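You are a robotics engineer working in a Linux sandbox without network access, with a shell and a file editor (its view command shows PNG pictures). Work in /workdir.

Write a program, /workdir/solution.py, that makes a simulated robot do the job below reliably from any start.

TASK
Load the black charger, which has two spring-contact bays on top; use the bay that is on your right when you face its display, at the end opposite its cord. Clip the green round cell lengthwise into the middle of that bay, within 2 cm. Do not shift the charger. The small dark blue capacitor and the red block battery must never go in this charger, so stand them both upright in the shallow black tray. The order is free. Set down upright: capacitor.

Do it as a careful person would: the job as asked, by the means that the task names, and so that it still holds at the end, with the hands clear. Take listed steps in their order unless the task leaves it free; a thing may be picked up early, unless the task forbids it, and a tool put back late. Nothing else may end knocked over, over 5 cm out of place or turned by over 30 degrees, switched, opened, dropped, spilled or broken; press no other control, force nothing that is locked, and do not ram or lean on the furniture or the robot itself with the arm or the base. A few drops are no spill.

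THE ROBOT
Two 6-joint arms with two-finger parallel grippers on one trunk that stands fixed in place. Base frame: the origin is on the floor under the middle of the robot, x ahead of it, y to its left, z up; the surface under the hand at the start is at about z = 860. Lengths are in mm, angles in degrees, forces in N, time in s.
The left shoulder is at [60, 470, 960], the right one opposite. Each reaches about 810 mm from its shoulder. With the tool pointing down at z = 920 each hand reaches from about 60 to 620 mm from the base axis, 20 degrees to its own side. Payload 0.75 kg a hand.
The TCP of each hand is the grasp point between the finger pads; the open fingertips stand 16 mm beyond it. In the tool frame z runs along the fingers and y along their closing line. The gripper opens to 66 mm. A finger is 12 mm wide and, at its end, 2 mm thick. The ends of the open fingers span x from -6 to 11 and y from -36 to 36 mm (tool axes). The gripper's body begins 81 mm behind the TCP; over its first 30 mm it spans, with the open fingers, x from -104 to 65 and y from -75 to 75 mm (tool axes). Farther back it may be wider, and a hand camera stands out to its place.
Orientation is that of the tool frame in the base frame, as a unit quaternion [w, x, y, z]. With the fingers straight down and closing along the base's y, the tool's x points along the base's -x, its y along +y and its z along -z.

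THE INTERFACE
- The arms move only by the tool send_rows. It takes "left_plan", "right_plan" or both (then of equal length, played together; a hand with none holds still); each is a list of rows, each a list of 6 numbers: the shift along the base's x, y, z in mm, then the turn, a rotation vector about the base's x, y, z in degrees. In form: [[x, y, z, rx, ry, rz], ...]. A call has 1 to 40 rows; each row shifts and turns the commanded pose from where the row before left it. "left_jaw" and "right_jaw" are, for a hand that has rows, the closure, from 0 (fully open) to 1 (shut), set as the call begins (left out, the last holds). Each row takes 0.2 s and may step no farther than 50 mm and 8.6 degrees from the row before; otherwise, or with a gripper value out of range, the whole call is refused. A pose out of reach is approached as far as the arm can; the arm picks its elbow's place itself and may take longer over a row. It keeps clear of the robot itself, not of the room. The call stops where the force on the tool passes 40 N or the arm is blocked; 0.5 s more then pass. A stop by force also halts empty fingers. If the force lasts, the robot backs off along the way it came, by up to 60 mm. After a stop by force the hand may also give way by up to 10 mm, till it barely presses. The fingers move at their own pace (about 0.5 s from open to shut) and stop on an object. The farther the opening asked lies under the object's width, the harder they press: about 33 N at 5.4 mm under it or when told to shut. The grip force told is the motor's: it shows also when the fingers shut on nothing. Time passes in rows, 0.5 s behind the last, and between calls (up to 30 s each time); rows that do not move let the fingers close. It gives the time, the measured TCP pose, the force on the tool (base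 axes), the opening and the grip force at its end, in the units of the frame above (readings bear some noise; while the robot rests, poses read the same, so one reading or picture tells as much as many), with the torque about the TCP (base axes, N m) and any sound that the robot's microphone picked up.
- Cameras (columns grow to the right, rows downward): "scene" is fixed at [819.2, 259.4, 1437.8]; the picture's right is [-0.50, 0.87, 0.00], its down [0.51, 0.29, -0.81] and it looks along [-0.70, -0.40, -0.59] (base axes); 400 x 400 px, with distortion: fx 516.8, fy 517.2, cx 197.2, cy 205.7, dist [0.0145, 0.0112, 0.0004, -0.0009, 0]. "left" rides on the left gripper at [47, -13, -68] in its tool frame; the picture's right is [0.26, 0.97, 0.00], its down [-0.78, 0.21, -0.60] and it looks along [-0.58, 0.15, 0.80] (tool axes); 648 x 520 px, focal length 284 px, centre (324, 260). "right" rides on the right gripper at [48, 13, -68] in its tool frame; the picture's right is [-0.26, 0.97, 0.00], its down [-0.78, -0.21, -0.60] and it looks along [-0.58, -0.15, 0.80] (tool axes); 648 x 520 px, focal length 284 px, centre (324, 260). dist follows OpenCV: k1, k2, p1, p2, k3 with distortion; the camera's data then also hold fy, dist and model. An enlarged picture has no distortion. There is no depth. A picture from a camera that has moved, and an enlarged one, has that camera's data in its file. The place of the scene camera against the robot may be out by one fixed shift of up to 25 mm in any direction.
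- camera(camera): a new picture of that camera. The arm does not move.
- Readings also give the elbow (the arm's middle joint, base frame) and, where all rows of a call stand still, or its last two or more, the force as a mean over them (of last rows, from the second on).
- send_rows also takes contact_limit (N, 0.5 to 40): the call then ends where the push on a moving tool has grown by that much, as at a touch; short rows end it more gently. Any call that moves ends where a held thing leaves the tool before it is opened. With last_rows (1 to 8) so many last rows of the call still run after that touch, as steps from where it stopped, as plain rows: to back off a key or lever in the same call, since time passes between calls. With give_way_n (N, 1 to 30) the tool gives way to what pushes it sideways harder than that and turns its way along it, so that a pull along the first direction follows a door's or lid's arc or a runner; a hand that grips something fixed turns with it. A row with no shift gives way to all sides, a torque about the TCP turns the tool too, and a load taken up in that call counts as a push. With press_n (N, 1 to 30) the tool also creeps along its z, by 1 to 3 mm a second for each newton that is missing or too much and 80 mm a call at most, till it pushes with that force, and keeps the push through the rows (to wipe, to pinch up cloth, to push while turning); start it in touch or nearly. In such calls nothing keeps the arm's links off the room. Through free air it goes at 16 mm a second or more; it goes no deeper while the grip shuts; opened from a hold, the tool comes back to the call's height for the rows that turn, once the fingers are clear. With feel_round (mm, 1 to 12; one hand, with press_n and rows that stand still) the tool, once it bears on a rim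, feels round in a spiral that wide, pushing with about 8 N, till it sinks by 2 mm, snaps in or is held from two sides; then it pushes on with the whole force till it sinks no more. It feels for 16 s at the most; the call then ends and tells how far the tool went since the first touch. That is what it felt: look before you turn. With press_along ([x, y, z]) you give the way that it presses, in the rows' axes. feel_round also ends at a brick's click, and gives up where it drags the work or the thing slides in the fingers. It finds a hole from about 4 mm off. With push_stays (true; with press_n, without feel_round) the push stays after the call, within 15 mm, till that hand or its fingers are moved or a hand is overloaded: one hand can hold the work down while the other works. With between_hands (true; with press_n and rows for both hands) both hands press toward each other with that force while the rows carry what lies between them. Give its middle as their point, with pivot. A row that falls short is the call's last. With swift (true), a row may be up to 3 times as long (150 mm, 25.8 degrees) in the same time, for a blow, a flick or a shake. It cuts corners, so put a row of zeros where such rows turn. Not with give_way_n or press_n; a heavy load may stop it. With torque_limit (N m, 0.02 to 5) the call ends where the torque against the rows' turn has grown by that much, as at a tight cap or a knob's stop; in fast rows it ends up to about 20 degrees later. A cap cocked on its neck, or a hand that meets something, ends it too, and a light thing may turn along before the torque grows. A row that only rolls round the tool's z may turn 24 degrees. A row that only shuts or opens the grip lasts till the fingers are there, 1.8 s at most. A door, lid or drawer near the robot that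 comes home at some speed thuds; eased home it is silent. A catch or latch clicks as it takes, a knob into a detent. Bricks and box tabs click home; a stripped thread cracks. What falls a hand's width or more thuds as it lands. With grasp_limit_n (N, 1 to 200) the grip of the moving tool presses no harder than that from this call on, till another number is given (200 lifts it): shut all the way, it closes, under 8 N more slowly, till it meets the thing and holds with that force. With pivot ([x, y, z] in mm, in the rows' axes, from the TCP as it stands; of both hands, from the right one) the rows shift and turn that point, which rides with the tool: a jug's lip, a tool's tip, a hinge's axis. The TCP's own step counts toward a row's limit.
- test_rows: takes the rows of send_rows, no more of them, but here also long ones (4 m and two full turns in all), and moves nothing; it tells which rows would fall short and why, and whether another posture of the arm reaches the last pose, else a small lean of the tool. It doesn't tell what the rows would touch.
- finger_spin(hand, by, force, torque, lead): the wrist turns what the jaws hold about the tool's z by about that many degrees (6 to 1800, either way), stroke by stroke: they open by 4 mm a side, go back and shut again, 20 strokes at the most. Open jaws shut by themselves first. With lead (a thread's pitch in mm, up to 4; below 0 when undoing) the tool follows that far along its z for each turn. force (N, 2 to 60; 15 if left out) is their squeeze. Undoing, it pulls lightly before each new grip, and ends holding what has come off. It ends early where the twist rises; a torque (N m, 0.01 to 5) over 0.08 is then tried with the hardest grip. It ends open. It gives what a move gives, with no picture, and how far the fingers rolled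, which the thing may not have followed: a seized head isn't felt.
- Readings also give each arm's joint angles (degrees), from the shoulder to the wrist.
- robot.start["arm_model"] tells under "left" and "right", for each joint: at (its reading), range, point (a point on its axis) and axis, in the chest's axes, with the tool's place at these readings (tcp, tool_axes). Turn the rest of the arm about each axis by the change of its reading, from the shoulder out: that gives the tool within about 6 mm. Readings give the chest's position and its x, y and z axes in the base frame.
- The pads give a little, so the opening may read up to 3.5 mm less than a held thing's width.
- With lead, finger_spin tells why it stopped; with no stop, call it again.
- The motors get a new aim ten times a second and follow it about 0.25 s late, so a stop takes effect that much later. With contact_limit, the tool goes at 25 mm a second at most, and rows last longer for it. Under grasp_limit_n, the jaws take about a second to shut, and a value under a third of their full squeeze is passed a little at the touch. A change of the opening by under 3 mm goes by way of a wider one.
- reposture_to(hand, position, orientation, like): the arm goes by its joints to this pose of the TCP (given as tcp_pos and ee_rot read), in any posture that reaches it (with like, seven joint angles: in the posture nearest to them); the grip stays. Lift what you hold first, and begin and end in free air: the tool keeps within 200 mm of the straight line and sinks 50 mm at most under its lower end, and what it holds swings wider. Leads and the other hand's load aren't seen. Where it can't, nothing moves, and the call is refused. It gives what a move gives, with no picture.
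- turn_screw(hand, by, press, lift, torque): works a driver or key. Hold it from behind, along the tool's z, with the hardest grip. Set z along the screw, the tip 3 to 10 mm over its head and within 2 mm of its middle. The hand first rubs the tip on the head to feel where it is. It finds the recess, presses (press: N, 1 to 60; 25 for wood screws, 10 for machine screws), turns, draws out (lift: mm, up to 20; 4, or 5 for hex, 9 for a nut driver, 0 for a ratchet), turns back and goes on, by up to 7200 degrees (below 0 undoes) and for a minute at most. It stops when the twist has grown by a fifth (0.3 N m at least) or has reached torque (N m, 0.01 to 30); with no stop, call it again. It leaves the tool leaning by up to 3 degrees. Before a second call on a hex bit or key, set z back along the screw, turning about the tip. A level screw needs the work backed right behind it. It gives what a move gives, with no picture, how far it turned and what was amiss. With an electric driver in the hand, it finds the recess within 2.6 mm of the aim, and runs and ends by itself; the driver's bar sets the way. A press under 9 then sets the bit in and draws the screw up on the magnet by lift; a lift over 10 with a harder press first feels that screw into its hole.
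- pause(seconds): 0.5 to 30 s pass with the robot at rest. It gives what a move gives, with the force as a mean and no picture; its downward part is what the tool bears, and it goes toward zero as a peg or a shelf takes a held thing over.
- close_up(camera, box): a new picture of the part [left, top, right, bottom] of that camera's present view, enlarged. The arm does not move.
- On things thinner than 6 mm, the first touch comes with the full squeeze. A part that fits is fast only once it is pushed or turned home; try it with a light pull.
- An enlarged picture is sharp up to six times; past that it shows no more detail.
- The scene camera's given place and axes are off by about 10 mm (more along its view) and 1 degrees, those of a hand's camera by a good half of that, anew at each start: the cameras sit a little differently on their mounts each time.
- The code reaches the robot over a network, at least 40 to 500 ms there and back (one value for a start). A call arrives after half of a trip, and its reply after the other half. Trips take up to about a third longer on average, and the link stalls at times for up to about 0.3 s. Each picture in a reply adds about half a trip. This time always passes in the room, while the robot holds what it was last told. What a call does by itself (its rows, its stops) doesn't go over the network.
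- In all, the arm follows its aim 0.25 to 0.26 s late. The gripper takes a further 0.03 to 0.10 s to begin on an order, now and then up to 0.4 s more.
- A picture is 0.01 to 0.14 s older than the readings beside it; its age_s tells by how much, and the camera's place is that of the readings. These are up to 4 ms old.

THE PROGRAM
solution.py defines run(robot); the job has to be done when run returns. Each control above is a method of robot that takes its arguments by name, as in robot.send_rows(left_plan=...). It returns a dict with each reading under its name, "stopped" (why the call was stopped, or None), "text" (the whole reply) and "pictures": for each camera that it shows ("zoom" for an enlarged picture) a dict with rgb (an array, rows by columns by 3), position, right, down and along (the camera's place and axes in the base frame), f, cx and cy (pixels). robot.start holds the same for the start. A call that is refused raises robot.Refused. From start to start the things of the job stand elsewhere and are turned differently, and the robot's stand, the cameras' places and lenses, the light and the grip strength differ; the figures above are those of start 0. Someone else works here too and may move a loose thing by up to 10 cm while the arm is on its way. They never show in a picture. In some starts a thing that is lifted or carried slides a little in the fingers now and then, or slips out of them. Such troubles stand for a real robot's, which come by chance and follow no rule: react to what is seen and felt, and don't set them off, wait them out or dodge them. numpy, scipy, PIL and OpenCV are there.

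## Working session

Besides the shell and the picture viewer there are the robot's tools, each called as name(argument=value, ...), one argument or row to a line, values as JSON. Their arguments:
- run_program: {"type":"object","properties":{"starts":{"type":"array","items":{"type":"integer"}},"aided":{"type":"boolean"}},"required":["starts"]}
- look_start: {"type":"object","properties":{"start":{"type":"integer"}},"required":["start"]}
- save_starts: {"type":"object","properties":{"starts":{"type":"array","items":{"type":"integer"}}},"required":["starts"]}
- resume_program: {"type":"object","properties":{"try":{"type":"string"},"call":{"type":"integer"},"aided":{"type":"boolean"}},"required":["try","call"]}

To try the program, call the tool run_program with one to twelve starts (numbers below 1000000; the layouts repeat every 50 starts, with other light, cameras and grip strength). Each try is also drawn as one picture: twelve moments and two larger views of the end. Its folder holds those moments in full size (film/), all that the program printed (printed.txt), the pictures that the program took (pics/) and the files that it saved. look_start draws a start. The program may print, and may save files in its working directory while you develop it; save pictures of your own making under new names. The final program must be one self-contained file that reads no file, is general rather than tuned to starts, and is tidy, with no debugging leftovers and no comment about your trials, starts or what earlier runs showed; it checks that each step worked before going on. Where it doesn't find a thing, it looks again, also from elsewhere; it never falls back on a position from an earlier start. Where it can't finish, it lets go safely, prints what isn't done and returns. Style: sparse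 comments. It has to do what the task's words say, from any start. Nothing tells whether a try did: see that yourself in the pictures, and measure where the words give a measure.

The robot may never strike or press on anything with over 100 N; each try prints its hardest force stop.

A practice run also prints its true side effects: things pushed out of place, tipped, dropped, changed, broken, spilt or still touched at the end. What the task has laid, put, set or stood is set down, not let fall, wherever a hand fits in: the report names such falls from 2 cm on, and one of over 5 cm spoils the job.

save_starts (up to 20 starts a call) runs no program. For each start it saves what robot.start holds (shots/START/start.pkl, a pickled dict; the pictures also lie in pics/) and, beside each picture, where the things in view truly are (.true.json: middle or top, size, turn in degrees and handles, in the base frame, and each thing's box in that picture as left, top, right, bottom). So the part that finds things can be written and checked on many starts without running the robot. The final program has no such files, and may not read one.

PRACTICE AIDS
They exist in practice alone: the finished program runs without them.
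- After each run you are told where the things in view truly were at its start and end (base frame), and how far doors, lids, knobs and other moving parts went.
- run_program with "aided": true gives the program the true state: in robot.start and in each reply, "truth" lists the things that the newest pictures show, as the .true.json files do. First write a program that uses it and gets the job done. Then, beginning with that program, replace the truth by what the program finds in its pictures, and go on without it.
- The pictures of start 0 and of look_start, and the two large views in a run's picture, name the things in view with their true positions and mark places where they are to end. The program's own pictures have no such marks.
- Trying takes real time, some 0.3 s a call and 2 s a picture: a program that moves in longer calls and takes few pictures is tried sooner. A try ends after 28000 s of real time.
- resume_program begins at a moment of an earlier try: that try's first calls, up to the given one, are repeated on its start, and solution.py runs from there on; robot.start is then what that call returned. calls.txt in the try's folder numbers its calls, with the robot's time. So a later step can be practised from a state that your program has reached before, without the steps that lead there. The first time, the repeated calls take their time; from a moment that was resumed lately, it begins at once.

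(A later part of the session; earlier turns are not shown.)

```bash
cd /workdir && cat src/70_plan.py src/80_job.py
```

```text
# ---------------------------------------------------------------- planning

def hand_points(arm, opening):
    """Points on the fingers, and points on the rest of the hand, in the tip frame."""
    fingers = [(x, side * (opening / 2 + y), -h) for side in (1, -1) for h in (0, 5, 11, 18, 26, 34, 42, 50)
               for x in np.linspace(-5 - 0.353 * h, 5 + 0.194 * h, 3) for y in (0.1 * h, 2 + 0.457 * h)]
    knuckles = [(x, side * (opening / 2 + y), z) for side in (1, -1) for y in (30, 62) for x, z in ((-20, -55), (2, -48), (20, -62))]
    body = level_grid((-107, -75), (62, 76), -98, 1)[::30, ::28].reshape(-1, 3)
    camera = arm.mount(level_grid((-22, -22), (23, 23), 0, 22).reshape(-1, 3))
    return np.array(fingers), np.vstack([knuckles, body, camera])


class Site:
    """Poses that a thing may take on one surface, in each of its symmetric turns, with a cost for choosing each."""

    def __init__(self, kind, floor, thing, choices):
        self.kind, self.floor = kind, floor
        self.positions = np.array([pose.p for pose, _ in choices for _ in thing.turns])
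        self.rotations = np.array([pose.R @ spin for pose, _ in choices for spin in thing.turns])
        self.costs = np.repeat([float(cost) for _, cost in choices], len(thing.turns))


class Planner:
    """Chooses hand, grasp and route for one thing, among the obstacles known at this moment."""

    def __init__(self, room, thing):
        self.room, self.thing, self.heights = room, thing, room.heights()
        self.others = [Box(t.pose, t.low, t.high) for t in room.things if t is not thing and t.pose is not None]
        self.boxes = self.others + room.tray.walls() + room.charger.contacts() + [room.charger.box]

    def clearance(self, points, floor=TABLE):
        gaps = [box.distance(points).min(axis=-1) for box in self.boxes if box.top > floor + 5]
        return np.min(gaps + [np.full(len(points), 99)], axis=0)

    def in_clutter(self, points, margin=0.0):
        heights = self.room.clutter.read(self.heights, points)
        return (heights > 0) & (points[..., 2] < TABLE + heights + margin)

    def rate(self, arm, site, hold, opening):
        """Tip positions and rotations for a hold on each of a site's poses, with their costs."""
        positions, rotations = site.positions + site.rotations @ hold.p, site.rotations @ hold.R
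        (stretch, bend, roll), lean = arm.posture(positions, rotations), angle_between(rotations[..., 2], -Z)
        cost = site.costs + (np.maximum(stretch - 545, 0) / 22) ** 2 + (np.maximum(bend - 100, 0) / 10) ** 2 + (lean / 25) ** 2
        cost += (rotations[:, 2, 1] / 0.2) ** 2 * (site.kind == "bay")
        if site.kind == "here":
            cost += 2 * np.maximum(sum(np.sum(rotations * tried, axis=(1, 2)) > 2.8 for tried in self.thing.approaches) - 2, 0)
        cost[(stretch > LONGEST_STRETCH) | (stretch < 270) | (lean > (58 if arm.load else 52))] = np.inf
        cost[(bend < 12) | (bend > (119 if arm.load else 115)) | (roll > 156)] = np.inf
        left = np.isfinite(cost)
        if left.any():
            fingers, rest = (positions[left, None] + part @ rotations[left].transpose(0, 2, 1) for part in hand_points(arm, opening))
            gap = np.minimum(self.clearance(fingers, site.floor), self.clearance(rest, site.floor) - 4)
            air = np.minimum(fingers[..., 2].min(axis=1), rest[..., 2].min(axis=1) - 5) - site.floor
            crowding = (np.maximum(12 - gap, 0) / 5) ** 2 + 0.12 * self.in_clutter(np.hstack([fingers, rest])).sum(axis=1)
            crowding += 1.4 * np.any(self.in_clutter(fingers, 6) & (fingers[..., 2] < TABLE + 12), axis=1) * (site.kind == "here")
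            cost[left] += np.where((gap < 2) | (air < -0.6), np.inf, crowding + 0.3 * np.maximum(2 - air, 0))
        swing = angle_between(rotations[..., 0], arm.tip.R[:, 0])
        return positions, rotations, cost + np.minimum(swing / 60, 0.25 + swing / 500)

    def best(self, arm, site, hold, opening):
        """The cheapest tip pose that the joints allow, with its cost."""
        positions, rotations, costs = self.rate(arm, site, hold, opening)
        for index in np.argsort(costs)[:6]:
            pose = Pose(positions[index], rotations[index])
            if np.isfinite(costs[index]) and arm.solve(pose) is not None:
                return pose, costs[index]
        return None, np.inf

    def here(self):
        pose, room = self.thing.pose, self.room
        floors = [f.floor for f in (room.tray, room.charger) if f.covers(pose.p) and pose.p[2] > f.floor - 3]
        return Site("here", min(max(floors + [TABLE]), self.thing.bottom(pose) + 6 * bool(floors)), self.thing, [(pose, 0)])

    def resting(self, point, rotation, floor):
        return Pose((point[0], point[1], floor - self.thing.bottom(Pose(R=rotation))), rotation)

    def goal(self):
        charger, tray = self.room.charger, self.room.tray
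        if isinstance(self.thing, Cell):
            choices = [(charger.in_bay(rise, 14), cost) for rise, cost in ((8, 0), (10, 1.5))]
            return Site("bay", charger.floor + 2, self.thing, choices)
        choices = []
        for x, y in itertools.product((-46, -32, 0, 32, 46), (-18, 0, 18)):
            point = tray.pose((x, y, 0))
            gap = min([box.distance(point) for box in self.others] + [99])
            cost = abs(y) / 15 + abs(abs(x) - 32) / 16 + max(60 - gap, 0) / 10 if gap > 28 else np.inf
            choices += [(self.resting(point, rotation, tray.floor), cost) for rotation in self.thing.stances]
        return Site("tray", tray.floor, self.thing, sorted(choices, key=lambda choice: choice[1])[:4 * len(self.thing.stances)])

    def bench(self):
        """Places on the bare bench, best where both hands reach."""
        grid = self.room.clutter.points[0]
        free = cv2.distanceTransform(np.uint8(self.heights == 0), cv2.DIST_L2, 5) * self.room.clutter.step
        free = np.min([free] + [box.distance(grid) for box in self.boxes + [self.room.tray.box]], axis=0)
        reach = np.max([np.linalg.norm((grid - arm.shoulder)[..., :2], axis=-1) for arm in self.room.arms], axis=0)
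        cost = (np.maximum(75 - free, 0) / 22) ** 2 + (np.maximum(reach - 520, 0) / 30) ** 2
        cost[free < 30] = np.inf
        if isinstance(self.thing, Cell):
            rotations = [turn(Z * yaw) @ self.room.charger.seated.R for yaw in range(-60, 61, 15)]
        else:
            rotations = self.thing.stances + [turn(Z * yaw) @ self.thing.pose.R for yaw in range(0, 360, 30) if not self.thing.upright]
        choices = []
        for _ in range(4):
            best = np.unravel_index(cost.argmin(), cost.shape)
            choices += [(self.resting(grid[best], rotation, TABLE), cost[best] / 2) for rotation in rotations]
            cost[np.linalg.norm(grid - grid[best], axis=-1) < 45] = np.inf
        return Site("bench", TABLE, self.thing, choices)

    def plan(self):
        """Hand, grasp, tip pose and the site to go to: the goal, or a place on the bench from which a hand gets it there."""
        thing, here, goal = self.thing, self.here(), self.goal()
        ways = list(itertools.product(self.room.arms, thing.grasps))
        takes = {(arm, grasp): self.best(arm, here, grasp.pose, grasp.opening) for arm, grasp in ways}
        finish = {(arm, grasp): self.best(arm, goal, grasp.pose, grasp.width + 5)[1] + grasp.cost for arm, grasp in ways}
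        options = [(takes[way][1] + finish[way], way, goal) for way in ways]
        detour = 4 + 3 * thing.relays
        if min(option[0] for option in options) > detour + 1:
            relay, turns = self.bench(), len(thing.turns)
            onward = np.full(len(relay.costs), np.inf)
            for arm, grasp in sorted(ways, key=finish.get):
                if finish[arm, grasp] < min(min(finish.values()) + 8, onward.max()):
                    onward = np.minimum(onward, self.rate(arm, relay, grasp.pose, grasp.opening)[2] + finish[arm, grasp])
            relay.costs = np.repeat(onward.reshape(-1, turns).min(axis=1), turns)
            for arm, grasp in ways:
                cost = takes[arm, grasp][1] + grasp.cost + detour
                if cost + relay.costs.min() < min(option[0] for option in options):
                    options.append((cost + self.best(arm, relay, grasp.pose, grasp.width + 5)[1], (arm, grasp), relay))
        cost, way, site = min(options, key=lambda option: option[0])
        if not np.isfinite(cost):
            raise Trouble(f"no hand has a safe way to move the {thing.name}")
        return *way, takes[way][0], site

    def plan_press(self):
        """Hand and tip pose that push the cell onto its seat."""
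        seat = Site("bay", self.room.charger.floor, self.thing, [(self.room.charger.seated, 0)])
        options = [(arm, *self.best(arm, seat, hold, STRADDLE)) for arm in self.room.arms for hold in self.thing.straddles]
        arm, tip, _ = min(options, key=lambda option: option[2] - (option[0] is self.room.busy))
        if tip is None:
            raise Trouble("no hand can press the cell home")
        return arm, tip

    def route(self, arm, held, goal):
        """The raised ends and the sideways bend of a carry: no higher than needed, and only the cell over the charger."""
        start, charger = arm.tip, self.room.charger
        load = held(np.vstack([self.thing.body, self.thing.paint[::3]]))
        points = np.vstack([load, *hand_points(arm, arm.opening)])
        shares, aside, options = np.linspace(0, 1, 24), unit(np.cross(goal.p - start.p, Z)), []
        turned = np.array([points @ (turn(start.step_to(goal)[3:] * t) @ start.R).T for t in shares])
        for bend, height in itertools.product((0, -40, 40, -80, 80, -120, 120), (18, 28, 38, 48, 58, 70, 85)):
            ends = [arm.above(pose, max(TABLE + height - pose(load)[:, 2].min(), 12 * (pose is goal))) for pose in (start, goal)]
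            track = np.linspace(ends[0].p, ends[1].p, len(shares)) + np.outer(4 * shares * (1 - shares), aside * bend)
            swept = track[:, None] + turned
            cost = height / 25 + abs(bend) / 60 + (np.maximum(14 - self.clearance(swept), 0).max() / 3) ** 2
            cost += 1.5 * self.in_clutter(swept, 10).any(axis=1).sum() ** 0.5
            cost += 50 * (arm.posture(track[12], turn_between(start.R[:, 2], start.R[:, 2] + goal.R[:, 2]) @ start.R)[0] > LONGEST_STRETCH)
            if not isinstance(self.thing, Cell):
                cost += (np.maximum(50 - charger.box.distance(track[3:] * [1, 1, 0] + Z * TABLE), 0).max() / 12) ** 2
            options.append((cost, *ends, aside * bend))
        return min(options, key=lambda option: option[0])[1:]


# ---------------------------------------------------------------- the job

ROUNDS, ATTEMPTS = 4, 5


class Job:
    def __init__(self, robot):
        self.room, self.troubled = Room(robot), False
        self.done = dict.fromkeys(self.room.things, False)

    def fixture_for(self, thing):
        return self.room.charger if isinstance(thing, Cell) else self.room.tray

    def over_bay(self, thing):
        """Whether it is the cell, lying plus to plus along the right bay, clipped in or not."""
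        charger = self.room.charger
        offset = (thing.pose.p - charger.seated.p) @ charger.pose.R
        aligned = angle_between(thing.pose.R[:, 2], charger.seated.R[:, 2]) < 25
        return isinstance(thing, Cell) and aligned and np.all(np.abs(offset) < (5, 7, 10))

    def rise(self, cell):
        """How far the cell's higher end stands above its seat."""
        return cell.pose.p[2] + 22 * abs(cell.pose.R[2, 2]) - self.room.charger.seated.p[2]

    def arrived(self, thing):
        if isinstance(thing, Cell):
            return thing.clipped and self.over_bay(thing) and self.rise(thing) < 7
        return thing.upright and self.room.tray.covers(thing.pose.p, -10)

    def inspect(self, thing):
        """Finds a thing; near its goal, it and the goal are measured from the same place."""
        room, fixture = self.room, self.fixture_for(thing)
        if thing.pose is None or not fixture.covers(thing.pose.p):
            room.search(thing)
            if not fixture.covers(thing.pose.p, 15):
                return
        arm = room.busy
        if arm and np.linalg.norm(arm.tip.p - thing.pose.p) < 140 and room.sight(arm, fixture, fixture.pose.p) and room.spot(arm, thing):
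            return
        arm = room.nearest_arm(fixture.pose.p)
        for yaw in (0, -70, 65):
            if room.view_fixture(arm, fixture, fixture.pose.p, yaw, 185) and room.spot(arm, thing):
                return
        room.find_fixture(arm, fixture)
        room.search(thing)

    def confirm(self, arm, thing, grasp, within, with_others=False):
        """The tip pose for a grasp after a new look, or None if the thing isn't where it was."""
        room, before = self.room, thing.pose
        view = room.look(arm)
        if not room.spot(arm, thing, view):
            room.search(thing)
            return None
        if with_others:
            room.spot_others(arm, thing, view)
        planner = Planner(room, thing)
        tip, _ = planner.best(arm, planner.here(), grasp.pose, grasp.opening)
        if tip is not None and np.linalg.norm(thing.pose.p - before.p) < within and angle_between(tip.R[:, 1], arm.tip.R[:, 1]) < 25:
            return tip
        return None

    def reach(self, thing):
        """Puts an open hand round the thing, looking twice on the way; returns hand, grasp and the site to go to."""
        room = self.room
        for _ in range(6):
            arm, grasp, tip, site = Planner(room, thing).plan()
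            thing.approaches.append(tip.R)
            room.travel(arm, arm.backed(tip, 75))
            tip = self.confirm(arm, thing, grasp, 18, with_others=True)
            if tip is None:
                continue
            clear = thing.pose(thing.body)[:, 2].max() + 9 - tip.p[2]
            arm.move(arm.backed(tip, clear), **arm.jaw(grasp.opening))
            tip = self.confirm(arm, thing, grasp, 6)
            if tip is not None:
                arm.settle(arm.backed(tip, clear), 1.5, 3, vertical=0.3)
                arm.move(tip, speed=50)
                arm.settle(tip, 1.3, 3)
                return arm, grasp, site
        raise Trouble(f"the {thing.name} never showed twice in the same place")

    def take(self, thing):
        arm, grasp, site = self.reach(thing)
        arm.grip(0, rows=3)
        if abs(arm.opening + 1.2 - grasp.width) > 3.5:
            raise Trouble(f"the fingers closed to {arm.opening:.0f} mm on the {thing.name}")
        self.touched(arm)
        held = arm.tip.inverse() @ thing.pose
        arm.load, arm.held = thing, Pose(held.p * [1, 0, 1], held.R)
        thing.approaches, thing.presses, thing.felt_home, thing.clipped = [], 0, False, False
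        arm.move(arm.above(arm.tip, 15), speed=60)
        self.check_hold(arm)
        return arm, site

    def check_hold(self, arm):
        """Makes sure that the load is still between the fingers, and measures how it sits there, or how far it has slid."""
        room, thing, fits = self.room, arm.load, []
        if arm.opening < 8:
            raise Trouble(f"the {thing.name} slipped out of the fingers")
        view = room.look(arm)
        for slide in (0, 7, 14, 20):
            guess = arm.held.moved(-slide * arm.tip.R[2] * [1, 0, 1])
            close = room.zoom(view, arm.tip(guess(thing.body)), 12, at_load=True)
            close.pose = arm.mount
            fit = fit_edges(close, guess, thing.edges, [4, 0.7, 4, 2, 8, 2], [5, 3, 1.5, 1])
            fits.append((fit.share * (fit.count > 12) - slide / 150, fit.pose))
            if fits[-1][0] > 0.85:
                break
        score, pose = max(fits, key=lambda fit: fit[0])
        if score > 0.6:
            arm.held = pose
        return view

    def target(self, arm, site):
        """The tip pose that leaves the load on a site, as things stand now."""
        planner = Planner(self.room, arm.load)
        site = site if site.kind == "bench" else planner.goal()
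        for tilt in (0, 5, -5):
            tip, _ = planner.best(arm, site, arm.held.moved(degrees=Y * tilt).inverse(), arm.opening + 6)
            if tip is not None:
                return planner, tip
        raise Trouble(f"the {arm.name} hand can't set the {arm.load.name} down as it holds it")

    def carry(self, arm, site):
        """Brings the load over a site and checks both; returns the tip pose that leaves it there."""
        room, fixture = self.room, self.fixture_for(arm.load)
        (planner, tip), found = self.target(arm, site), site.kind == "bench"
        for _ in range(4):
            first, last, bend = planner.route(arm, arm.held, tip)
            path = arm.line(arm.q, first, 80)
            arm.play(path + arm.line(path[-1], last, 100, bend))
            there = site.kind != "bench" and room.sight(arm, fixture, fixture.pose.p) or found
            if not there:
                room.find_fixture(arm, fixture)
                found = True
            room.spot_others(arm, arm.load, self.check_hold(arm))
            before, (planner, tip) = tip, self.target(arm, site)
            if there and np.linalg.norm(tip.p - before.p) < 12 and angle_between(tip.R[:, 0], before.R[:, 0]) < 20:
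                return tip
        raise Trouble(f"the place for the {arm.load.name} keeps changing")

    def deliver(self, arm, site):
        thing, tip = arm.load, self.carry(arm, site)
        if site.kind == "bay":
            hover, snug = (tip.moved(self.room.charger.pose.R @ shift) for shift in ((0, -2, 7), (0, 2.8, -1)))
            arm.move(hover, speed=50)
            arm.settle(hover, 0.8, 5, vertical=0.2)
            arm.move(tip.moved(Z * 2), speed=30)
            arm.move(snug, speed=30)
        else:
            arm.move(tip.moved(Z * 9), speed=60)
            arm.settle(tip.moved(Z * 9), 2.5, 2, vertical=0.3)
            arm.move(tip.moved(-Z * 2.5), speed=30)
        thing.pose = arm.tip @ arm.held
        thing.relays += site.kind == "bench"
        self.let_go(arm, 5 if site.kind == "bay" else 10)

    def touched(self, arm):
        for fixture in (self.room.charger, self.room.tray):
            if fixture.covers(arm.tip.p, 20):
                self.room.unsettle(fixture)

    def let_go(self, arm, gap):
        arm.load = None
        self.touched(arm)
        arm.grip(arm.opening + gap, rows=2)
        arm.move(arm.backed(arm.tip, 32), speed=60)
        arm.move(arm.backed(arm.tip, 35), **arm.jaw(FULL_OPENING))

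    def see_in_bay(self, arm, cell):
        room = self.room
        if not (room.sight(arm, room.charger, room.charger.pose.p) and room.spot(arm, cell) and self.over_bay(cell)):
            raise Trouble("the cell doesn't show in the bay")

    def press(self, cell):
        """Pushes both ends of the cell down, the higher one first, with a fingertip on either side of its back."""
        room, felt_before = self.room, cell.felt_home
        arm, middle = Planner(room, cell).plan_press()
        hold = room.charger.seated.inverse() @ middle
        room.travel(arm, arm.backed(middle, 60))
        self.see_in_bay(arm, cell)
        seated, slope = room.charger.seated, cell.pose.R[2, 2]
        high = seated.R[:, 2] * np.copysign(1, slope)
        pushes = [(high, np.clip(cell.pose.p[2] + 14 * abs(slope) - seated.p[2], 0, 9)), (-high, 0)]
        cell.felt_home = all([self.push_home(arm, (seated @ hold).moved(14 * end), -end, rise) for end, rise in pushes])
        cell.clipped = cell.felt_home and felt_before
        arm.move(arm.backed(middle, 60), **arm.jaw(FULL_OPENING))
        self.see_in_bay(arm, cell)
        cell.clipped |= cell.felt_home and self.rise(cell) < 3.3

    def push_home(self, arm, home, inward, rise):
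        """Pushes harder and harder, and towards the cell's middle; tells whether the tips came to rest at `home`."""
        arm.move(home.moved(Z * 15), speed=60, **arm.jaw(STRADDLE))
        arm.settle(home.moved(Z * 15), 1.0, 4, vertical=0.2)
        path = arm.line(arm.q, home.moved(Z * rise), 30)
        try:
            arm.play(path)
            for force in range(4, 20, 3):
                rise = min(rise, max(arm.tip.p[2] - home.p[2], 0))
                path += arm.line(path[-1], home.moved(Z * rise), 60)[-1:]
                arm.play(path[-1:] * 2, push=force * (0.25 * inward - Z), aimed=path[-2])
                if arm.tip.p[2] < home.p[2] + 1.5 or arm.opening > STRADDLE + 3.5:
                    break
            left = arm.tip.p[2] - home.p[2]
            arm.play(path[-1:] * 2, aimed=path[-1])
        except Trouble:
            left = arm.tip.p[2] - home.p[2]
        self.touched(arm)
        arm.move(arm.above(arm.tip, home.p[2] + 16 - arm.tip.p[2]), speed=40, **arm.jaw(STRADDLE + 7))
        return -3.5 < left < 1.5

    def recover(self):
        """After trouble: sets down what is held, and takes the hand clear."""
        arm = self.room.busy
        if arm is None:
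            return
        arm.send([np.zeros(6)] * 2)
        if arm.load and arm.opening > 8:
            try:
                return self.deliver(arm, Planner(self.room, arm.load).bench())
            except Trouble as trouble:
                print(trouble)
            arm.send([np.zeros(6)] * 2)
        if arm.load and arm.opening > 8:
            self.lower_load(arm)
        if arm.tip.p[2] < CRUISE - 15:
            self.let_go(arm, 8)
        arm.load = None

    def lower_load(self, arm):
        """Lowers the load onto whatever lies under it."""
        room, pose = self.room, arm.tip @ arm.held
        floor = max([TABLE] + [fixture.floor for fixture in (room.tray, room.charger) if fixture.covers(pose.p)])
        arm.move(arm.tip.moved(Z * (floor - 2 - arm.load.bottom(pose))), speed=30)

    def attempt(self, step, *arguments):
        """Clears up any earlier trouble, then runs a step; tells whether that went through."""
        try:
            if self.troubled:
                self.recover()
            self.troubled = False
            step(*arguments)
            return True
        except Exception as trouble:
            print(trouble)
            # A failed recovery is repeated only while something is still held.
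            self.troubled = not self.troubled or any(arm.load for arm in self.room.arms)
            return False

    def check(self, thing):
        self.done[thing] = False
        self.inspect(thing)
        self.done[thing] = self.arrived(thing)

    def worth_pressing(self, cell):
        """No press helps a cell whose minus end lies on top of the spring's tab."""
        on_tab = self.room.charger.pose.inverse()(cell.pose.p)[1] < -3
        return self.over_bay(cell) and cell.presses < (3 if cell.felt_home else 0 if on_tab else 2)

    def advance(self, thing):
        if self.worth_pressing(thing):
            thing.presses += 1
            self.press(thing)
        else:
            self.deliver(*self.take(thing))

    def finish(self, thing):
        """Works on a thing until a look shows it where it belongs; tells whether the first look already did."""
        for count in range(ATTEMPTS + 1):
            if not self.attempt(self.check, thing):
                break
            if self.done[thing]:
                return count == 0
            if count < ATTEMPTS:
                self.attempt(self.advance, thing)
        return False

    def work(self):
        """Goes over the three things till a whole round finds nothing to do."""
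        room = self.room
        if not (self.attempt(room.calibrate) or self.attempt(room.calibrate)):
            return
        for thing in room.things[::-1]:
            self.attempt(room.search, thing)
        for _ in range(ROUNDS):
            if all([self.finish(thing) for thing in room.things]):
                break


def run(robot):
    job = Job(robot)
    job.work()
    for _ in range(2):
        if job.room.busy:
            job.attempt(job.room.park, job.room.busy)
    for thing, done in job.done.items():
        print(f"{'Done' if done else 'NOT done'}: the {thing.name} in the {job.fixture_for(thing).name}")
```

```bash
cd /workdir && dev/sl.sh 031_start5022 92 125 | cut -c1-260; cat dev/sl.sh
```

```text
settle 92 [ 0.4 -0.1  1.2 -0.  -0.1 -0.1] F [-0.7 -1.7  3.8]
settle 94 [ 0.3  0.2  0.3  0.3  0.2 -0. ] F [1.9 4.6 5. ]
grip 95 25.2 26.4 [312.5   2.7 882. ] y0 p-1 r0
hold 99 share 0.57 0.95 [ 0.7  0.2 10. ] z [ -0.7   0.2 -57.3] err [ 6.  -1.8 -4.4] w 25.2
route 99 [312.4   2.1 930.3] y0 p-1 r0 > [ 354.7 -253.5  930. ] y0 p0 r0 [-0. -0.  0.]
    ~ 100 TRAY 380 -255 871 yaw 3.0 tilt 0
  STOP 100 stopped in row 18 (right hand): the held thing left the tool; the commanded pose is now the measured one
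grip 102 8.1 0.0 [ 344.7 -186.   935.3] y0 p-1 r0
spot 109 scene battery True [ 292.7 -171.   864.3] z [-0.9 -0.3 -0.1] err [-1.3  9.  -4.7]
spot 112 right battery True [ 302.8 -180.4  869.5] z [-0.9 -0.3 -0. ] err [ 8.8 -0.4  0.5]
spot 115 right battery True [ 302.2 -180.3  869.3] z [-0.9 -0.3 -0. ] err [ 8.2 -0.3  0.3]
spot 118 right battery True [ 302.3 -180.2  869.5] z [-0.9 -0.3 -0. ] err [ 8.3 -0.2  0.5]
spot 121 right battery True [ 302.4 -180.5  869.3] z [-0.9 -0.3 -0. ] err [ 8.4 -0.5  0.3]
spot 124 scene capacitor True [410.   95.  870.4] z [ 0. -0.  1.] err [-9.   1.  -4.6]
#!/bin/bash
awk -v A=$2 -v B=$3 '/^HOME/{if(p)print;next} {p=($2>=A && $2<=B)} p' runs/$1/notes.txt | grep -v "False$" | cut -c1-${4:-170}
```

```bash
cd /workdir && cat src/10_geom.py src/20_view.py src/30_arm.py
```

```text
"""Clips the green cell into the charger's right bay and stands the capacitor and the block battery in the tray."""
import functools
import itertools

import cv2
import numpy as np
from scipy.spatial.transform import Rotation

X, Y, Z = np.eye(3)
TABLE = 860.0
HANDS = ("left", "right")


class Trouble(Exception):
    pass


# ---------------------------------------------------------------- geometry

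def unit(v):
    v = np.asarray(v, float)
    return v / np.maximum(np.linalg.norm(v, axis=-1, keepdims=True), 1e-12)


def turn(degrees):
    """Rotation matrix of a rotation vector in degrees."""
    v = np.radians(np.asarray(degrees, float))
    x, y, z = unit(v)
    angle, k = np.linalg.norm(v), np.array([[0, -z, y], [z, 0, -x], [-y, x, 0]])
    return np.eye(3) + np.sin(angle) * k + (1 - np.cos(angle)) * k @ k


def turn_of(matrix):
    return Rotation.from_matrix(matrix).as_rotvec(degrees=True)


def angle_between(a, b):
    return np.degrees(np.arccos(np.clip(np.sum(unit(a) * unit(b), axis=-1), -1, 1)))


def turn_between(a, b):
    return turn(unit(np.cross(a, b)) * angle_between(a, b))


def heading(v):
    return np.degrees(np.arctan2(v[1], v[0]))


class Pose:
    def __init__(self, p=(0, 0, 0), R=np.eye(3)):
        self.p, self.R = np.array(p, float), np.array(R, float)

    def __matmul__(self, other):
        return Pose(self.R @ other.p + self.p, self.R @ other.R)

    def __call__(self, points):
        return np.asarray(points, float) @ self.R.T + self.p

    def inverse(self):
        return Pose(-self.R.T @ self.p, self.R.T)

    def moved(self, shift=(0, 0, 0), degrees=(0, 0, 0)):
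        return Pose(self.p + shift, turn(degrees) @ self.R)

    def step_to(self, other):
        return np.r_[other.p - self.p, turn_of(other.R @ self.R.T)]


class Box:
    def __init__(self, pose, low, high):
        self.pose, self.low, self.high = pose, np.array(low, float), np.array(high, float)
        self.top = pose(box_corners(low, high))[:, 2].max()

    def distance(self, points):
        local = (points - self.pose.p) @ self.pose.R
        outside = local - np.clip(local, self.low, self.high)
        return np.sqrt(np.einsum("...i,...i", outside, outside))


def level_grid(low, high, z, step):
    x, y = np.meshgrid(np.arange(low[0], high[0], step), np.arange(low[1], high[1], step))
    return np.dstack([x, y, np.full_like(x, z, dtype=float)])


def box_corners(low, high):
    return np.array(list(itertools.product(*zip(low, high))), float)


def ring(radius, z, count=24):
    a = np.linspace(0, 2 * np.pi, count, endpoint=False)
    return np.c_[radius * np.cos(a), radius * np.sin(a), np.full(count, z)]


def rounded_rectangle(half_x, half_y, radius, z):
    arc = ring(radius, z, 16) @ turn(Z * 11.25).T
    return arc + np.sign(arc) * [half_x - radius, half_y - radius, 0]


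# ---------------------------------------------------------------- pictures

TABLE_TINT = np.exp([0.16, 0.0, -0.30])
MIXES = {"grey": (-2.0, 0, 1.5), "green": (-2.0, 2.0, 0), "light": (0.33, 0.33, 0.33), "faint": (0.9, 0.9, 0.9),
         "dark": (-0.5, -0.5, 0.25)}


def table_colour(rgb):
    """Median colour of the tan bench top in a picture."""
    log = np.log(rgb[::3, ::3].astype(np.float32) + 6)
    a, b = log[..., 0] - log[..., 1], log[..., 1] - log[..., 2]
    tan = (a > 0.02) & (a < 0.35) & (b > 0.14) & (b < 0.55) & (log[..., 1] > 4.2)
    return np.exp(np.median(log[tan], axis=0)) if tan.mean() > 0.03 else None


def coloured(name, rgb):
    """Which of these white-balanced colours are of the named kind."""
    red, green, blue = np.moveaxis(np.log(rgb), -1, 0)
    a, b = red - green, green - blue
    return {"green": lambda: (a < -0.2) & (b > 0.08) & (b < 0.75),
            "red": lambda: (a > 0.45) & (b < 0.5),
            "blue": lambda: (b < -0.14) & (a > -0.22) & (a < 0.15) & (green < -0.35),
            "pale": lambda: (np.abs(a) < 0.16) & (np.abs(b - 0.04) < 0.14) & (green > -0.55),
            "grey": lambda: ((a + b < 0.24) | (green < -0.95)) & (a < 0.3) & (a > -0.15) & (b > -0.2),
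            "bench": lambda: (a > -0.02) & (a < 0.4) & (a + b > 0.24) & (green > -0.9)}[name]()


def camera_pose(picture):
    axes = np.transpose([picture[name] for name in ("right", "down", "along")])
    return Pose(picture["position"], Rotation.from_matrix(axes).as_matrix())


class View:
    """A picture, white-balanced on the bench top, with its camera's pose."""

    def __init__(self, picture, pose, table):
        self.pose, self.f = pose, picture["f"]
        self.centre = np.array([picture["cx"], picture["cy"]], float)
        rgb = picture["rgb"]
        if "dist" in picture:
            lens = np.array([[self.f, 0, self.centre[0]], [0, self.f, self.centre[1]], [0, 0, 1]])
            rgb = cv2.undistort(rgb, lens, np.array(picture["dist"], float))
        seen = table_colour(rgb)
        level = table[1] if seen is None else seen[1]
        gain = TABLE_TINT * table[1] / table / level
        self.rgb = (cv2.GaussianBlur(rgb.astype(np.float32), (0, 0), 0.8) + 6) * gain.astype(np.float32)
        self.size = np.array(rgb.shape[1::-1])
        self.hidden = np.zeros(rgb.shape[:2], np.uint8)

    def project(self, points):
        v = (np.asarray(points, float) - self.pose.p) @ self.pose.R
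        return v[..., :2] / np.maximum(v[..., 2:], 1.0) * self.f + self.centre

    def ray(self, pixels):
        v = (np.asarray(pixels, float) - self.centre) / self.f
        return np.concatenate([v, np.ones_like(v[..., :1])], axis=-1) @ self.pose.R.T

    def on_level(self, pixels, z):
        ray = self.ray(pixels)
        return self.pose.p + ray * (z - self.pose.p[2]) / np.minimum(ray[..., 2:], -1e-3)

    def scale(self, point):
        """Pixels per mm at a point."""
        return self.f / max((point - self.pose.p) @ self.pose.R[:, 2], 1.0)

    def channel(self, name):
        if name == "red":
            return np.minimum(2 * np.log(self.rgb[..., 0] / self.rgb[..., 1]), 1.3)
        return self.rgb @ np.float32(MIXES[name])

    def mask(self, name):
        return coloured(name, self.rgb)

    def detail(self):
        """How far each pixel's brightness stands out from that around it."""
        light = np.log(self.channel("light") + 0.1)
        return np.abs(cv2.GaussianBlur(light, (0, 0), 1.5) - cv2.GaussianBlur(light, (0, 0), 4))

    def sample(self, image, pixels, outside=np.nan):
        xy = np.float32(pixels - 0.5)
        return cv2.remap(np.float32(image), xy[..., 0], xy[..., 1], cv2.INTER_LINEAR, borderValue=outside)

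    def sees(self, points):
        pixels = self.project(np.atleast_2d(points))
        return self.sample(self.hidden, pixels[None], 1)[0] == 0

    def shows_whole(self, pixels):
        """Whether a patch stays clear of the hand and of the picture's border."""
        around = cv2.convexHull(pixels) + np.float32(ring(10, 0, 8)[:, :2])
        return not self.sample(self.hidden, around, 1).any()

    def fill(self, image, points, margin=0.0):
        hull = cv2.convexHull(np.int32(np.clip(self.project(points), -4000, 4000)))
        cv2.fillConvexPoly(image, hull, 1)
        if margin >= 0.5:
            cv2.polylines(image, [hull], True, 1, int(2 * margin))
        return image

    def hide(self, points, margin=0.0):
        self.fill(self.hidden, points, margin)


def along(a, b, channel, inside, spacing=3.0, trim=1.0):
    """Sample points on a straight edge; the channel is high towards `inside`, or has any step if that is None."""
    a, b = np.array(a, float), np.array(b, float)
    length, way = np.linalg.norm(b - a), unit(b - a)
    count = max(1, round((length - 2 * trim) / spacing))
    return [(a + way * (trim + (length - 2 * trim) * (i + 0.5) / count), way, channel, inside) for i in range(count)]


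def outline(points, eye, channel, spacing=3.0):
    """Sample points on the outline of a convex body as seen from `eye`."""
    middle = points.mean(axis=0)
    view = (points - eye) @ turn_between(Z, unit(middle - eye))
    hull = points[cv2.convexHull(np.float32(1000 * view[:, :2] / view[:, 2:]), returnPoints=False)[:, 0]]
    return [sample for a, b in zip(hull, np.roll(hull, 1, axis=0))
            for sample in along(a, b, channel, middle, spacing / np.linalg.norm(np.cross(unit(b - a), unit(a - eye))), 0)]


def find_edges(view, pose, samples, reach, least):
    """For each sample, the nearest strong step across its edge: model points, normals, pixels found, number visible."""
    points, ways = (np.array([s[i] for s in samples]) for i in (0, 1))
    signed = np.array([s[3] is not None for s in samples])
    inside = np.array([s[0] if s[3] is None else s[3] for s in samples])
    channels = np.array([s[2] for s in samples])
    pixels = view.project(pose(points))
    normals = unit(view.project(pose(points + 0.1 * ways)) - pixels) @ [[0, -1], [1, 0]]
    normals[np.sum(normals * (view.project(pose(points + 0.02 * (inside - points))) - pixels), axis=1) > 0] *= -1
    offsets = np.arange(-reach - 2, reach + 2.01, 0.5)
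    lines = pixels[:, None] + offsets[None, :, None] * normals[:, None]
    profile = np.zeros(lines.shape[:2], np.float32)
    for name in set(channels):
        profile[channels == name] = view.sample(view.channel(name), lines[channels == name])
    profile[view.sample(view.hidden, lines, 1) > 0] = np.nan
    steps, offsets = profile[:, :-6] - profile[:, 6:], offsets[3:-3]
    visible = np.isfinite(steps[:, len(offsets) // 2])
    steps = np.nan_to_num(np.where(signed[:, None], steps, np.abs(steps)))
    score = np.sqrt(np.maximum(steps, 0)) * (1 - 0.4 * (offsets / offsets[-1]) ** 2)
    best = score.argmax(axis=1)
    peak = steps[np.arange(len(best)), best]
    weight = np.maximum(steps - 0.6 * peak[:, None], 0) * (np.abs(offsets - offsets[best, None]) <= 2.5)
    found = pixels + normals * (weight @ offsets / np.maximum(weight.sum(axis=1), 1e-9))[:, None]
    good = visible & (peak > least) & (best > 0) & (best < len(offsets) - 1)
    return points[good], normals[good], found[good], visible.sum()


class Fit:
    def __init__(self, pose, share=0.0, count=0, information=np.zeros((6, 6))):
        self.pose, self.share, self.count, self.information = pose, share, count, information


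def fit_edges(view, pose, model, spread, reaches, least=0.1):
    """Moves a model onto the picture's edges; `spread` is the doubt in its pose (mm, degrees), `reaches` in mm."""
    start, prior = pose, np.diag(1 / np.square(spread)) if np.ndim(spread) == 1 else np.linalg.inv(spread)
    for reach in reaches:
        reach = max(reach * view.scale(pose.p), 2.0)
        points, normals, found, visible = find_edges(view, pose, model(pose.inverse()(view.pose.p)), reach, least)
        if len(points) < 8:
            return Fit(start)
        for width in (max(reach / share, 1.0) for share in (1, 1.5, 2, 3, 4)):
            def miss(trial):
                return np.sum((view.project(trial(points)) - found) * normals, axis=1)
            error = miss(pose)
            slopes = np.array([miss(pose.moved(d[:3], d[3:])) - error for d in 0.01 * np.eye(6)]).T / 0.01
            weight = 1 / (1 + (error / width) ** 2) ** 2 / (3 + width)
            information = slopes.T @ (slopes * weight[:, None])
            step = -np.linalg.solve(information + prior, slopes.T @ (weight * error) + prior @ start.step_to(pose))
            pose = pose.moved(step[:3], step[3:])
    count = int(np.sum(np.abs(error) < max(1.5, 0.42 * view.scale(pose.p))))
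    return Fit(pose, count / max(visible, 1), count, information)



# ---------------------------------------------------------------- arms

JOINTS = [0, 1, 3, 4, 5, 6]
DOWN = turn(Y * 180)
TIP_AT = np.array([3.5, 0.0, 17.0])
FULL_OPENING = 66.0
LONGEST_STRETCH = 583.0
STIFFNESS = np.radians([100, 265, 227, 40, 50, 15]) * 1000


def finger(opening, side, height=62.0):
    """Corners of one finger in the tip frame, whose origin lies between the fingertips."""
    return np.array([(x, side * (opening / 2 + y), -h) for h in (0, height)
                     for x in (5 + 0.194 * h, -5 - 0.353 * h) for y in (0.1 * h, 1.6 + 0.457 * h)])


def knuckle(opening, side):
    """The rounded base of a finger."""
    section = np.vstack([ring(19, 0, 12)[:, :2] + [2, -66], [[-40, -55], [-40, -100]]])
    return np.array([(x, side * (opening / 2 + y), z) for x, z in section for y in (11, 66)])


class Arm:
    """Kinematics and motion of one arm. Poses are true poses of the tip frame; joint angles are as read."""

    def __init__(self, robot, name):
        self.robot, self.name, self.sign = robot, name, 1 if name == "left" else -1
        model = robot.start["arm_model"][name]
        chest = Pose(robot.start["chest position"], np.transpose(robot.start["chest axes"]))
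        self.at, self.range = np.array(model["at"])[JOINTS], np.array(model["range"])[JOINTS]
        self.pivots = chest(np.array(model["point"])[JOINTS])
        self.axes = unit(np.array(model["axis"])[JOINTS] @ chest.R.T)
        self.rest = chest @ Pose(model["tcp"], Rotation.from_matrix(np.transpose(model["tool_axes"])).as_matrix())
        self.shoulder, self.waist_sign = self.pivots[1], np.sign(self.axes[0, 2])
        self.roll_sign = np.sign(self.axes[5] @ self.rest.R[:, 2])
        self.errors = np.zeros(12)
        self.play_side, self.push, self.halted = np.zeros(6), np.zeros(3), None
        self.load, self.held = None, None
        self.read(robot.start)
        self.mount = self.tip.inverse() @ camera_pose(robot.start["pictures"][name])

    def read(self, reply):
        w, x, y, z = reply[self.name + "_ee_rot"]
        pose = Pose(reply[self.name + "_tcp_pos"], Rotation.from_quat([x, y, z, w]).as_matrix())
        self.q = self.invert(pose, np.array(reply[self.name + "_joint angles"])[JOINTS])
        self.opening = reply[self.name + "_grip_width"]

    def chain(self, q):
        """TCP pose for joint angles, with each joint's axis and a point on it."""
        link, axes, pivots = Pose(), [], []
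        for axis, pivot, angle in zip(self.axes, self.pivots, q - self.at):
            axes.append(link.R @ axis)
            pivots.append(link(pivot))
            rotation = turn(axis * angle)
            link = link @ Pose(pivot - rotation @ pivot, rotation)
        return link @ self.rest, np.array(axes), np.array(pivots)

    def invert(self, goal, q):
        for _ in range(30):
            pose, axes, pivots = self.chain(q)
            miss = pose.step_to(goal) * [1, 1, 1, 3, 3, 3]
            if np.abs(miss).max() < 0.01:
                break
            slopes = np.vstack([np.radians(np.cross(axes, pose.p - pivots)).T, 3 * axes.T])
            step = np.linalg.solve(slopes.T @ slopes + 1e-3 * np.eye(6), slopes.T @ miss)
            q = q + step * min(1, 20 / np.abs(step).max())
        return q

    def tip_at(self, q, errors=None):
        errors = self.errors if errors is None else errors
        return self.chain(q + errors[:6])[0] @ Pose(TIP_AT + errors[6:9], turn(errors[9:]))

    @property
    def tip(self):
        return self.tip_at(self.q)

    def solve(self, pose, seed=None):
        """Joint angles for a tip pose, or None where the arm can't take it."""
        tcp = pose @ Pose(TIP_AT + self.errors[6:9], turn(self.errors[9:])).inverse()
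        if seed is None:
            seed = np.array([self.waist_sign * heading(tcp.p - self.shoulder), 15, 75, 0, 80, 0])
            seed[5] = turn_of(self.chain(seed)[0].R.T @ tcp.R)[2] * self.roll_sign
            q = self.invert(tcp, seed) - self.errors[:6]
            q[5] = (q[5] + 180) % 360 - 180
        else:
            q = self.invert(tcp, seed + self.errors[:6]) - self.errors[:6]
        exact = np.abs(self.tip_at(q).step_to(pose)).max() < 0.5
        return q if exact and np.all(q > self.range[:, 0] + 4) and np.all(q < self.range[:, 1] - 4) else None

    def posture(self, positions, rotations):
        """For tip poses: the distance from shoulder to wrist, the wrist's bend, and how far it is rolled either way."""
        pointing = rotations[..., 2]
        span = positions - pointing * (200 + TIP_AT[2]) - self.shoulder
        stretch = np.linalg.norm(span, axis=-1)
        upper, lower = (np.linalg.norm(self.pivots[2] - self.pivots[end]) for end in (1, 4))
        droop = np.arccos(np.clip((lower ** 2 + stretch ** 2 - upper ** 2) / (2 * lower * stretch), -1, 1))[..., None]
        forearm = np.cos(droop) * unit(span) + np.sin(droop) * unit(np.cross(span, np.cross(span, Z)))
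        roll = angle_between(np.cross(forearm, pointing), rotations[..., 1])
        return stretch, angle_between(forearm, pointing) - self.errors[4], roll

    def above(self, pose, height, way=Z):
        """A pose raised by a height along a way; drawn in or leant back where the arm couldn't take it otherwise."""
        limit = max(self.posture(pose.p, pose.R)[0], LONGEST_STRETCH - 10)
        pose, inward = pose.moved(way * height / way[2]), unit((self.shoulder - pose.p) * [1, 1, 0])
        pose = pose.moved(1.08 * max(self.posture(pose.p, pose.R)[0] - limit, 0) * inward)
        for _ in range(20):
            if self.posture(pose.p, pose.R)[1] > 120:
                pose = pose.moved(degrees=np.cross(Z, inward))
        return pose

    def backed(self, pose, height):
        return self.above(pose, height, pose.R[:, 2])

    def aim(self, q, side, push):
        """The command that holds the joints at q against their sag and friction while the tip pushes with a force."""
        pose, axes, pivots = self.chain(q)
        wrist, hand = (-np.cross(axes, lever)[:, 2] for lever in ((pivots[4] - pivots) / 100, pose.R[:, 2]))
        sag = wrist * [0, 0.25, 0.16, 0, 0, 0] + hand * [0, 0.35, 0, 0.75, 0.72, 0]
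        play = np.array([0.14, 0.52 + 0.14 * wrist[1], 0.42, 0.12, 0.28, 0.12])
        strain = np.cross(axes, pose(TIP_AT) - pivots) @ push / STIFFNESS
        return self.chain(q - sag + side * play + strain)[0]

    def line(self, q, goal, speed, bend=np.zeros(3)):
        """Joint angles along a line to a tip pose, one set for each row; the wrist rolls the way its range allows."""
        start = self.tip_at(q)
        end = self.solve(goal, q if np.linalg.norm(start.step_to(goal)[3:]) < 30 else None)
        if end is None:
            raise Trouble(f"the {self.name} hand can't reach {goal.p.round()}")
        roll = turn_of((turn_between(start.R[:, 2], goal.R[:, 2]) @ start.R).T @ goal.R)[2]
        by_joints = (end[5] - q[5]) * self.roll_sign - (end[0] - q[0]) * self.waist_sign
        roll += 360 * round((by_joints - roll) / 360)
        lean = turn_of(goal.R @ turn(-Z * roll) @ start.R.T)
        rows = max(np.linalg.norm(goal.p - start.p + 3 * bend) / (0.2 * speed), (abs(roll) + np.linalg.norm(lean)) / 7)
        shares = np.linspace(0, 1, int(rows) + 2)[1:]
        if rows > 1:
            shares = np.r_[shares[0] / 3, shares[:-1], 1 - shares[0] / 3, 1]
        path = [q]
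        for t in shares:
            pose = Pose(start.p + t * (goal.p - start.p + 4 * (1 - t) * bend), turn(t * lean) @ start.R @ turn(Z * t * roll))
            step = self.solve(pose, path[-1])
            if step is None:
                return [q + t * (end - q) for t in shares]
            path.append(step)
        return path[1:]

    def send(self, rows, **options):
        reply = self.robot.send_rows(**{self.name + "_plan": [[float(v) for v in row] for row in rows]}, **options)
        self.read(reply)
        return reply

    def play(self, path, push=np.zeros(3), aimed=None, **options):
        """Sends a path of joint angles as rows; along it the tip's push goes over to the given force (N).

        `aimed` are the joint angles last aimed at, for a hand that something keeps from getting there."""
        q, side = self.q if aimed is None else aimed, self.play_side
        command, rows = self.halted or self.aim(q, side, self.push), []
        for point, force in zip(path, np.linspace(self.push, push, len(path) + 1)[1:]):
            side = np.where(np.abs(point - q) > 0.04, np.sign(point - q), side)
            target, q = self.aim(point, side, force), point
            step = command.step_to(target)
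            parts = int(max(np.linalg.norm(step[:3]) / 49, np.linalg.norm(step[3:]) / 8.5)) + 1
            rows += [step / parts] * parts
            command = target
        self.play_side, self.push, self.halted = side, push, None
        for first in range(0, len(rows), 40):
            stopped = self.send(rows[first:first + 40], **options)["stopped"]
            if stopped:
                self.play_side, self.push, self.halted = np.zeros(6), np.zeros(3), self.chain(self.q)[0]
                raise Trouble(f"the {self.name} hand was stopped: {stopped}")

    def move(self, *goals, speed=150.0, **options):
        path = [self.q]
        for goal in goals:
            path += self.line(path[-1], goal, speed)
        self.play(path[1:], **options)

    def nudge(self, miss, weights):
        """One small correction, by those joints that spoil it least with their friction."""
        _, axes, pivots = self.chain(self.q)
        slopes = np.vstack([np.radians(np.cross(axes, self.tip.p - pivots)).T, axes.T]) * weights[:, None]
        choices = []
        for moving in itertools.product((0, 1), repeat=6):
            used = slopes * moving
            step = np.linalg.solve(used.T @ used + 0.01 * np.eye(6), used.T @ miss)
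            scatter = np.where(step * self.play_side > 0, 0.05, [0.1, 0.2, 0.25, 0.12, 0.15, 0.12])
            choices.append((np.sum((miss - used @ step) ** 2) + np.sum((used * scatter) ** 2), step))
        self.play([self.q + min(choices, key=lambda choice: choice[0])[1]])

    def settle(self, goal, within, tries, vertical=0.7):
        """Corrects what the soft joints left over; `vertical` is how much the height counts."""
        weights = np.array([1, 1, vertical, 0.5, 0.5, 0.5])
        for _ in range(tries):
            miss = self.tip.step_to(goal) * weights
            if np.linalg.norm(miss) > within:
                self.nudge(miss, weights)

    def jaw(self, opening):
        return {self.name + "_jaw": float(np.clip(1 - opening / FULL_OPENING, 0, 1))}

    def grip(self, opening, rows=1, **options):
        self.send([np.zeros(6)] * rows, **self.jaw(opening), **options)
```

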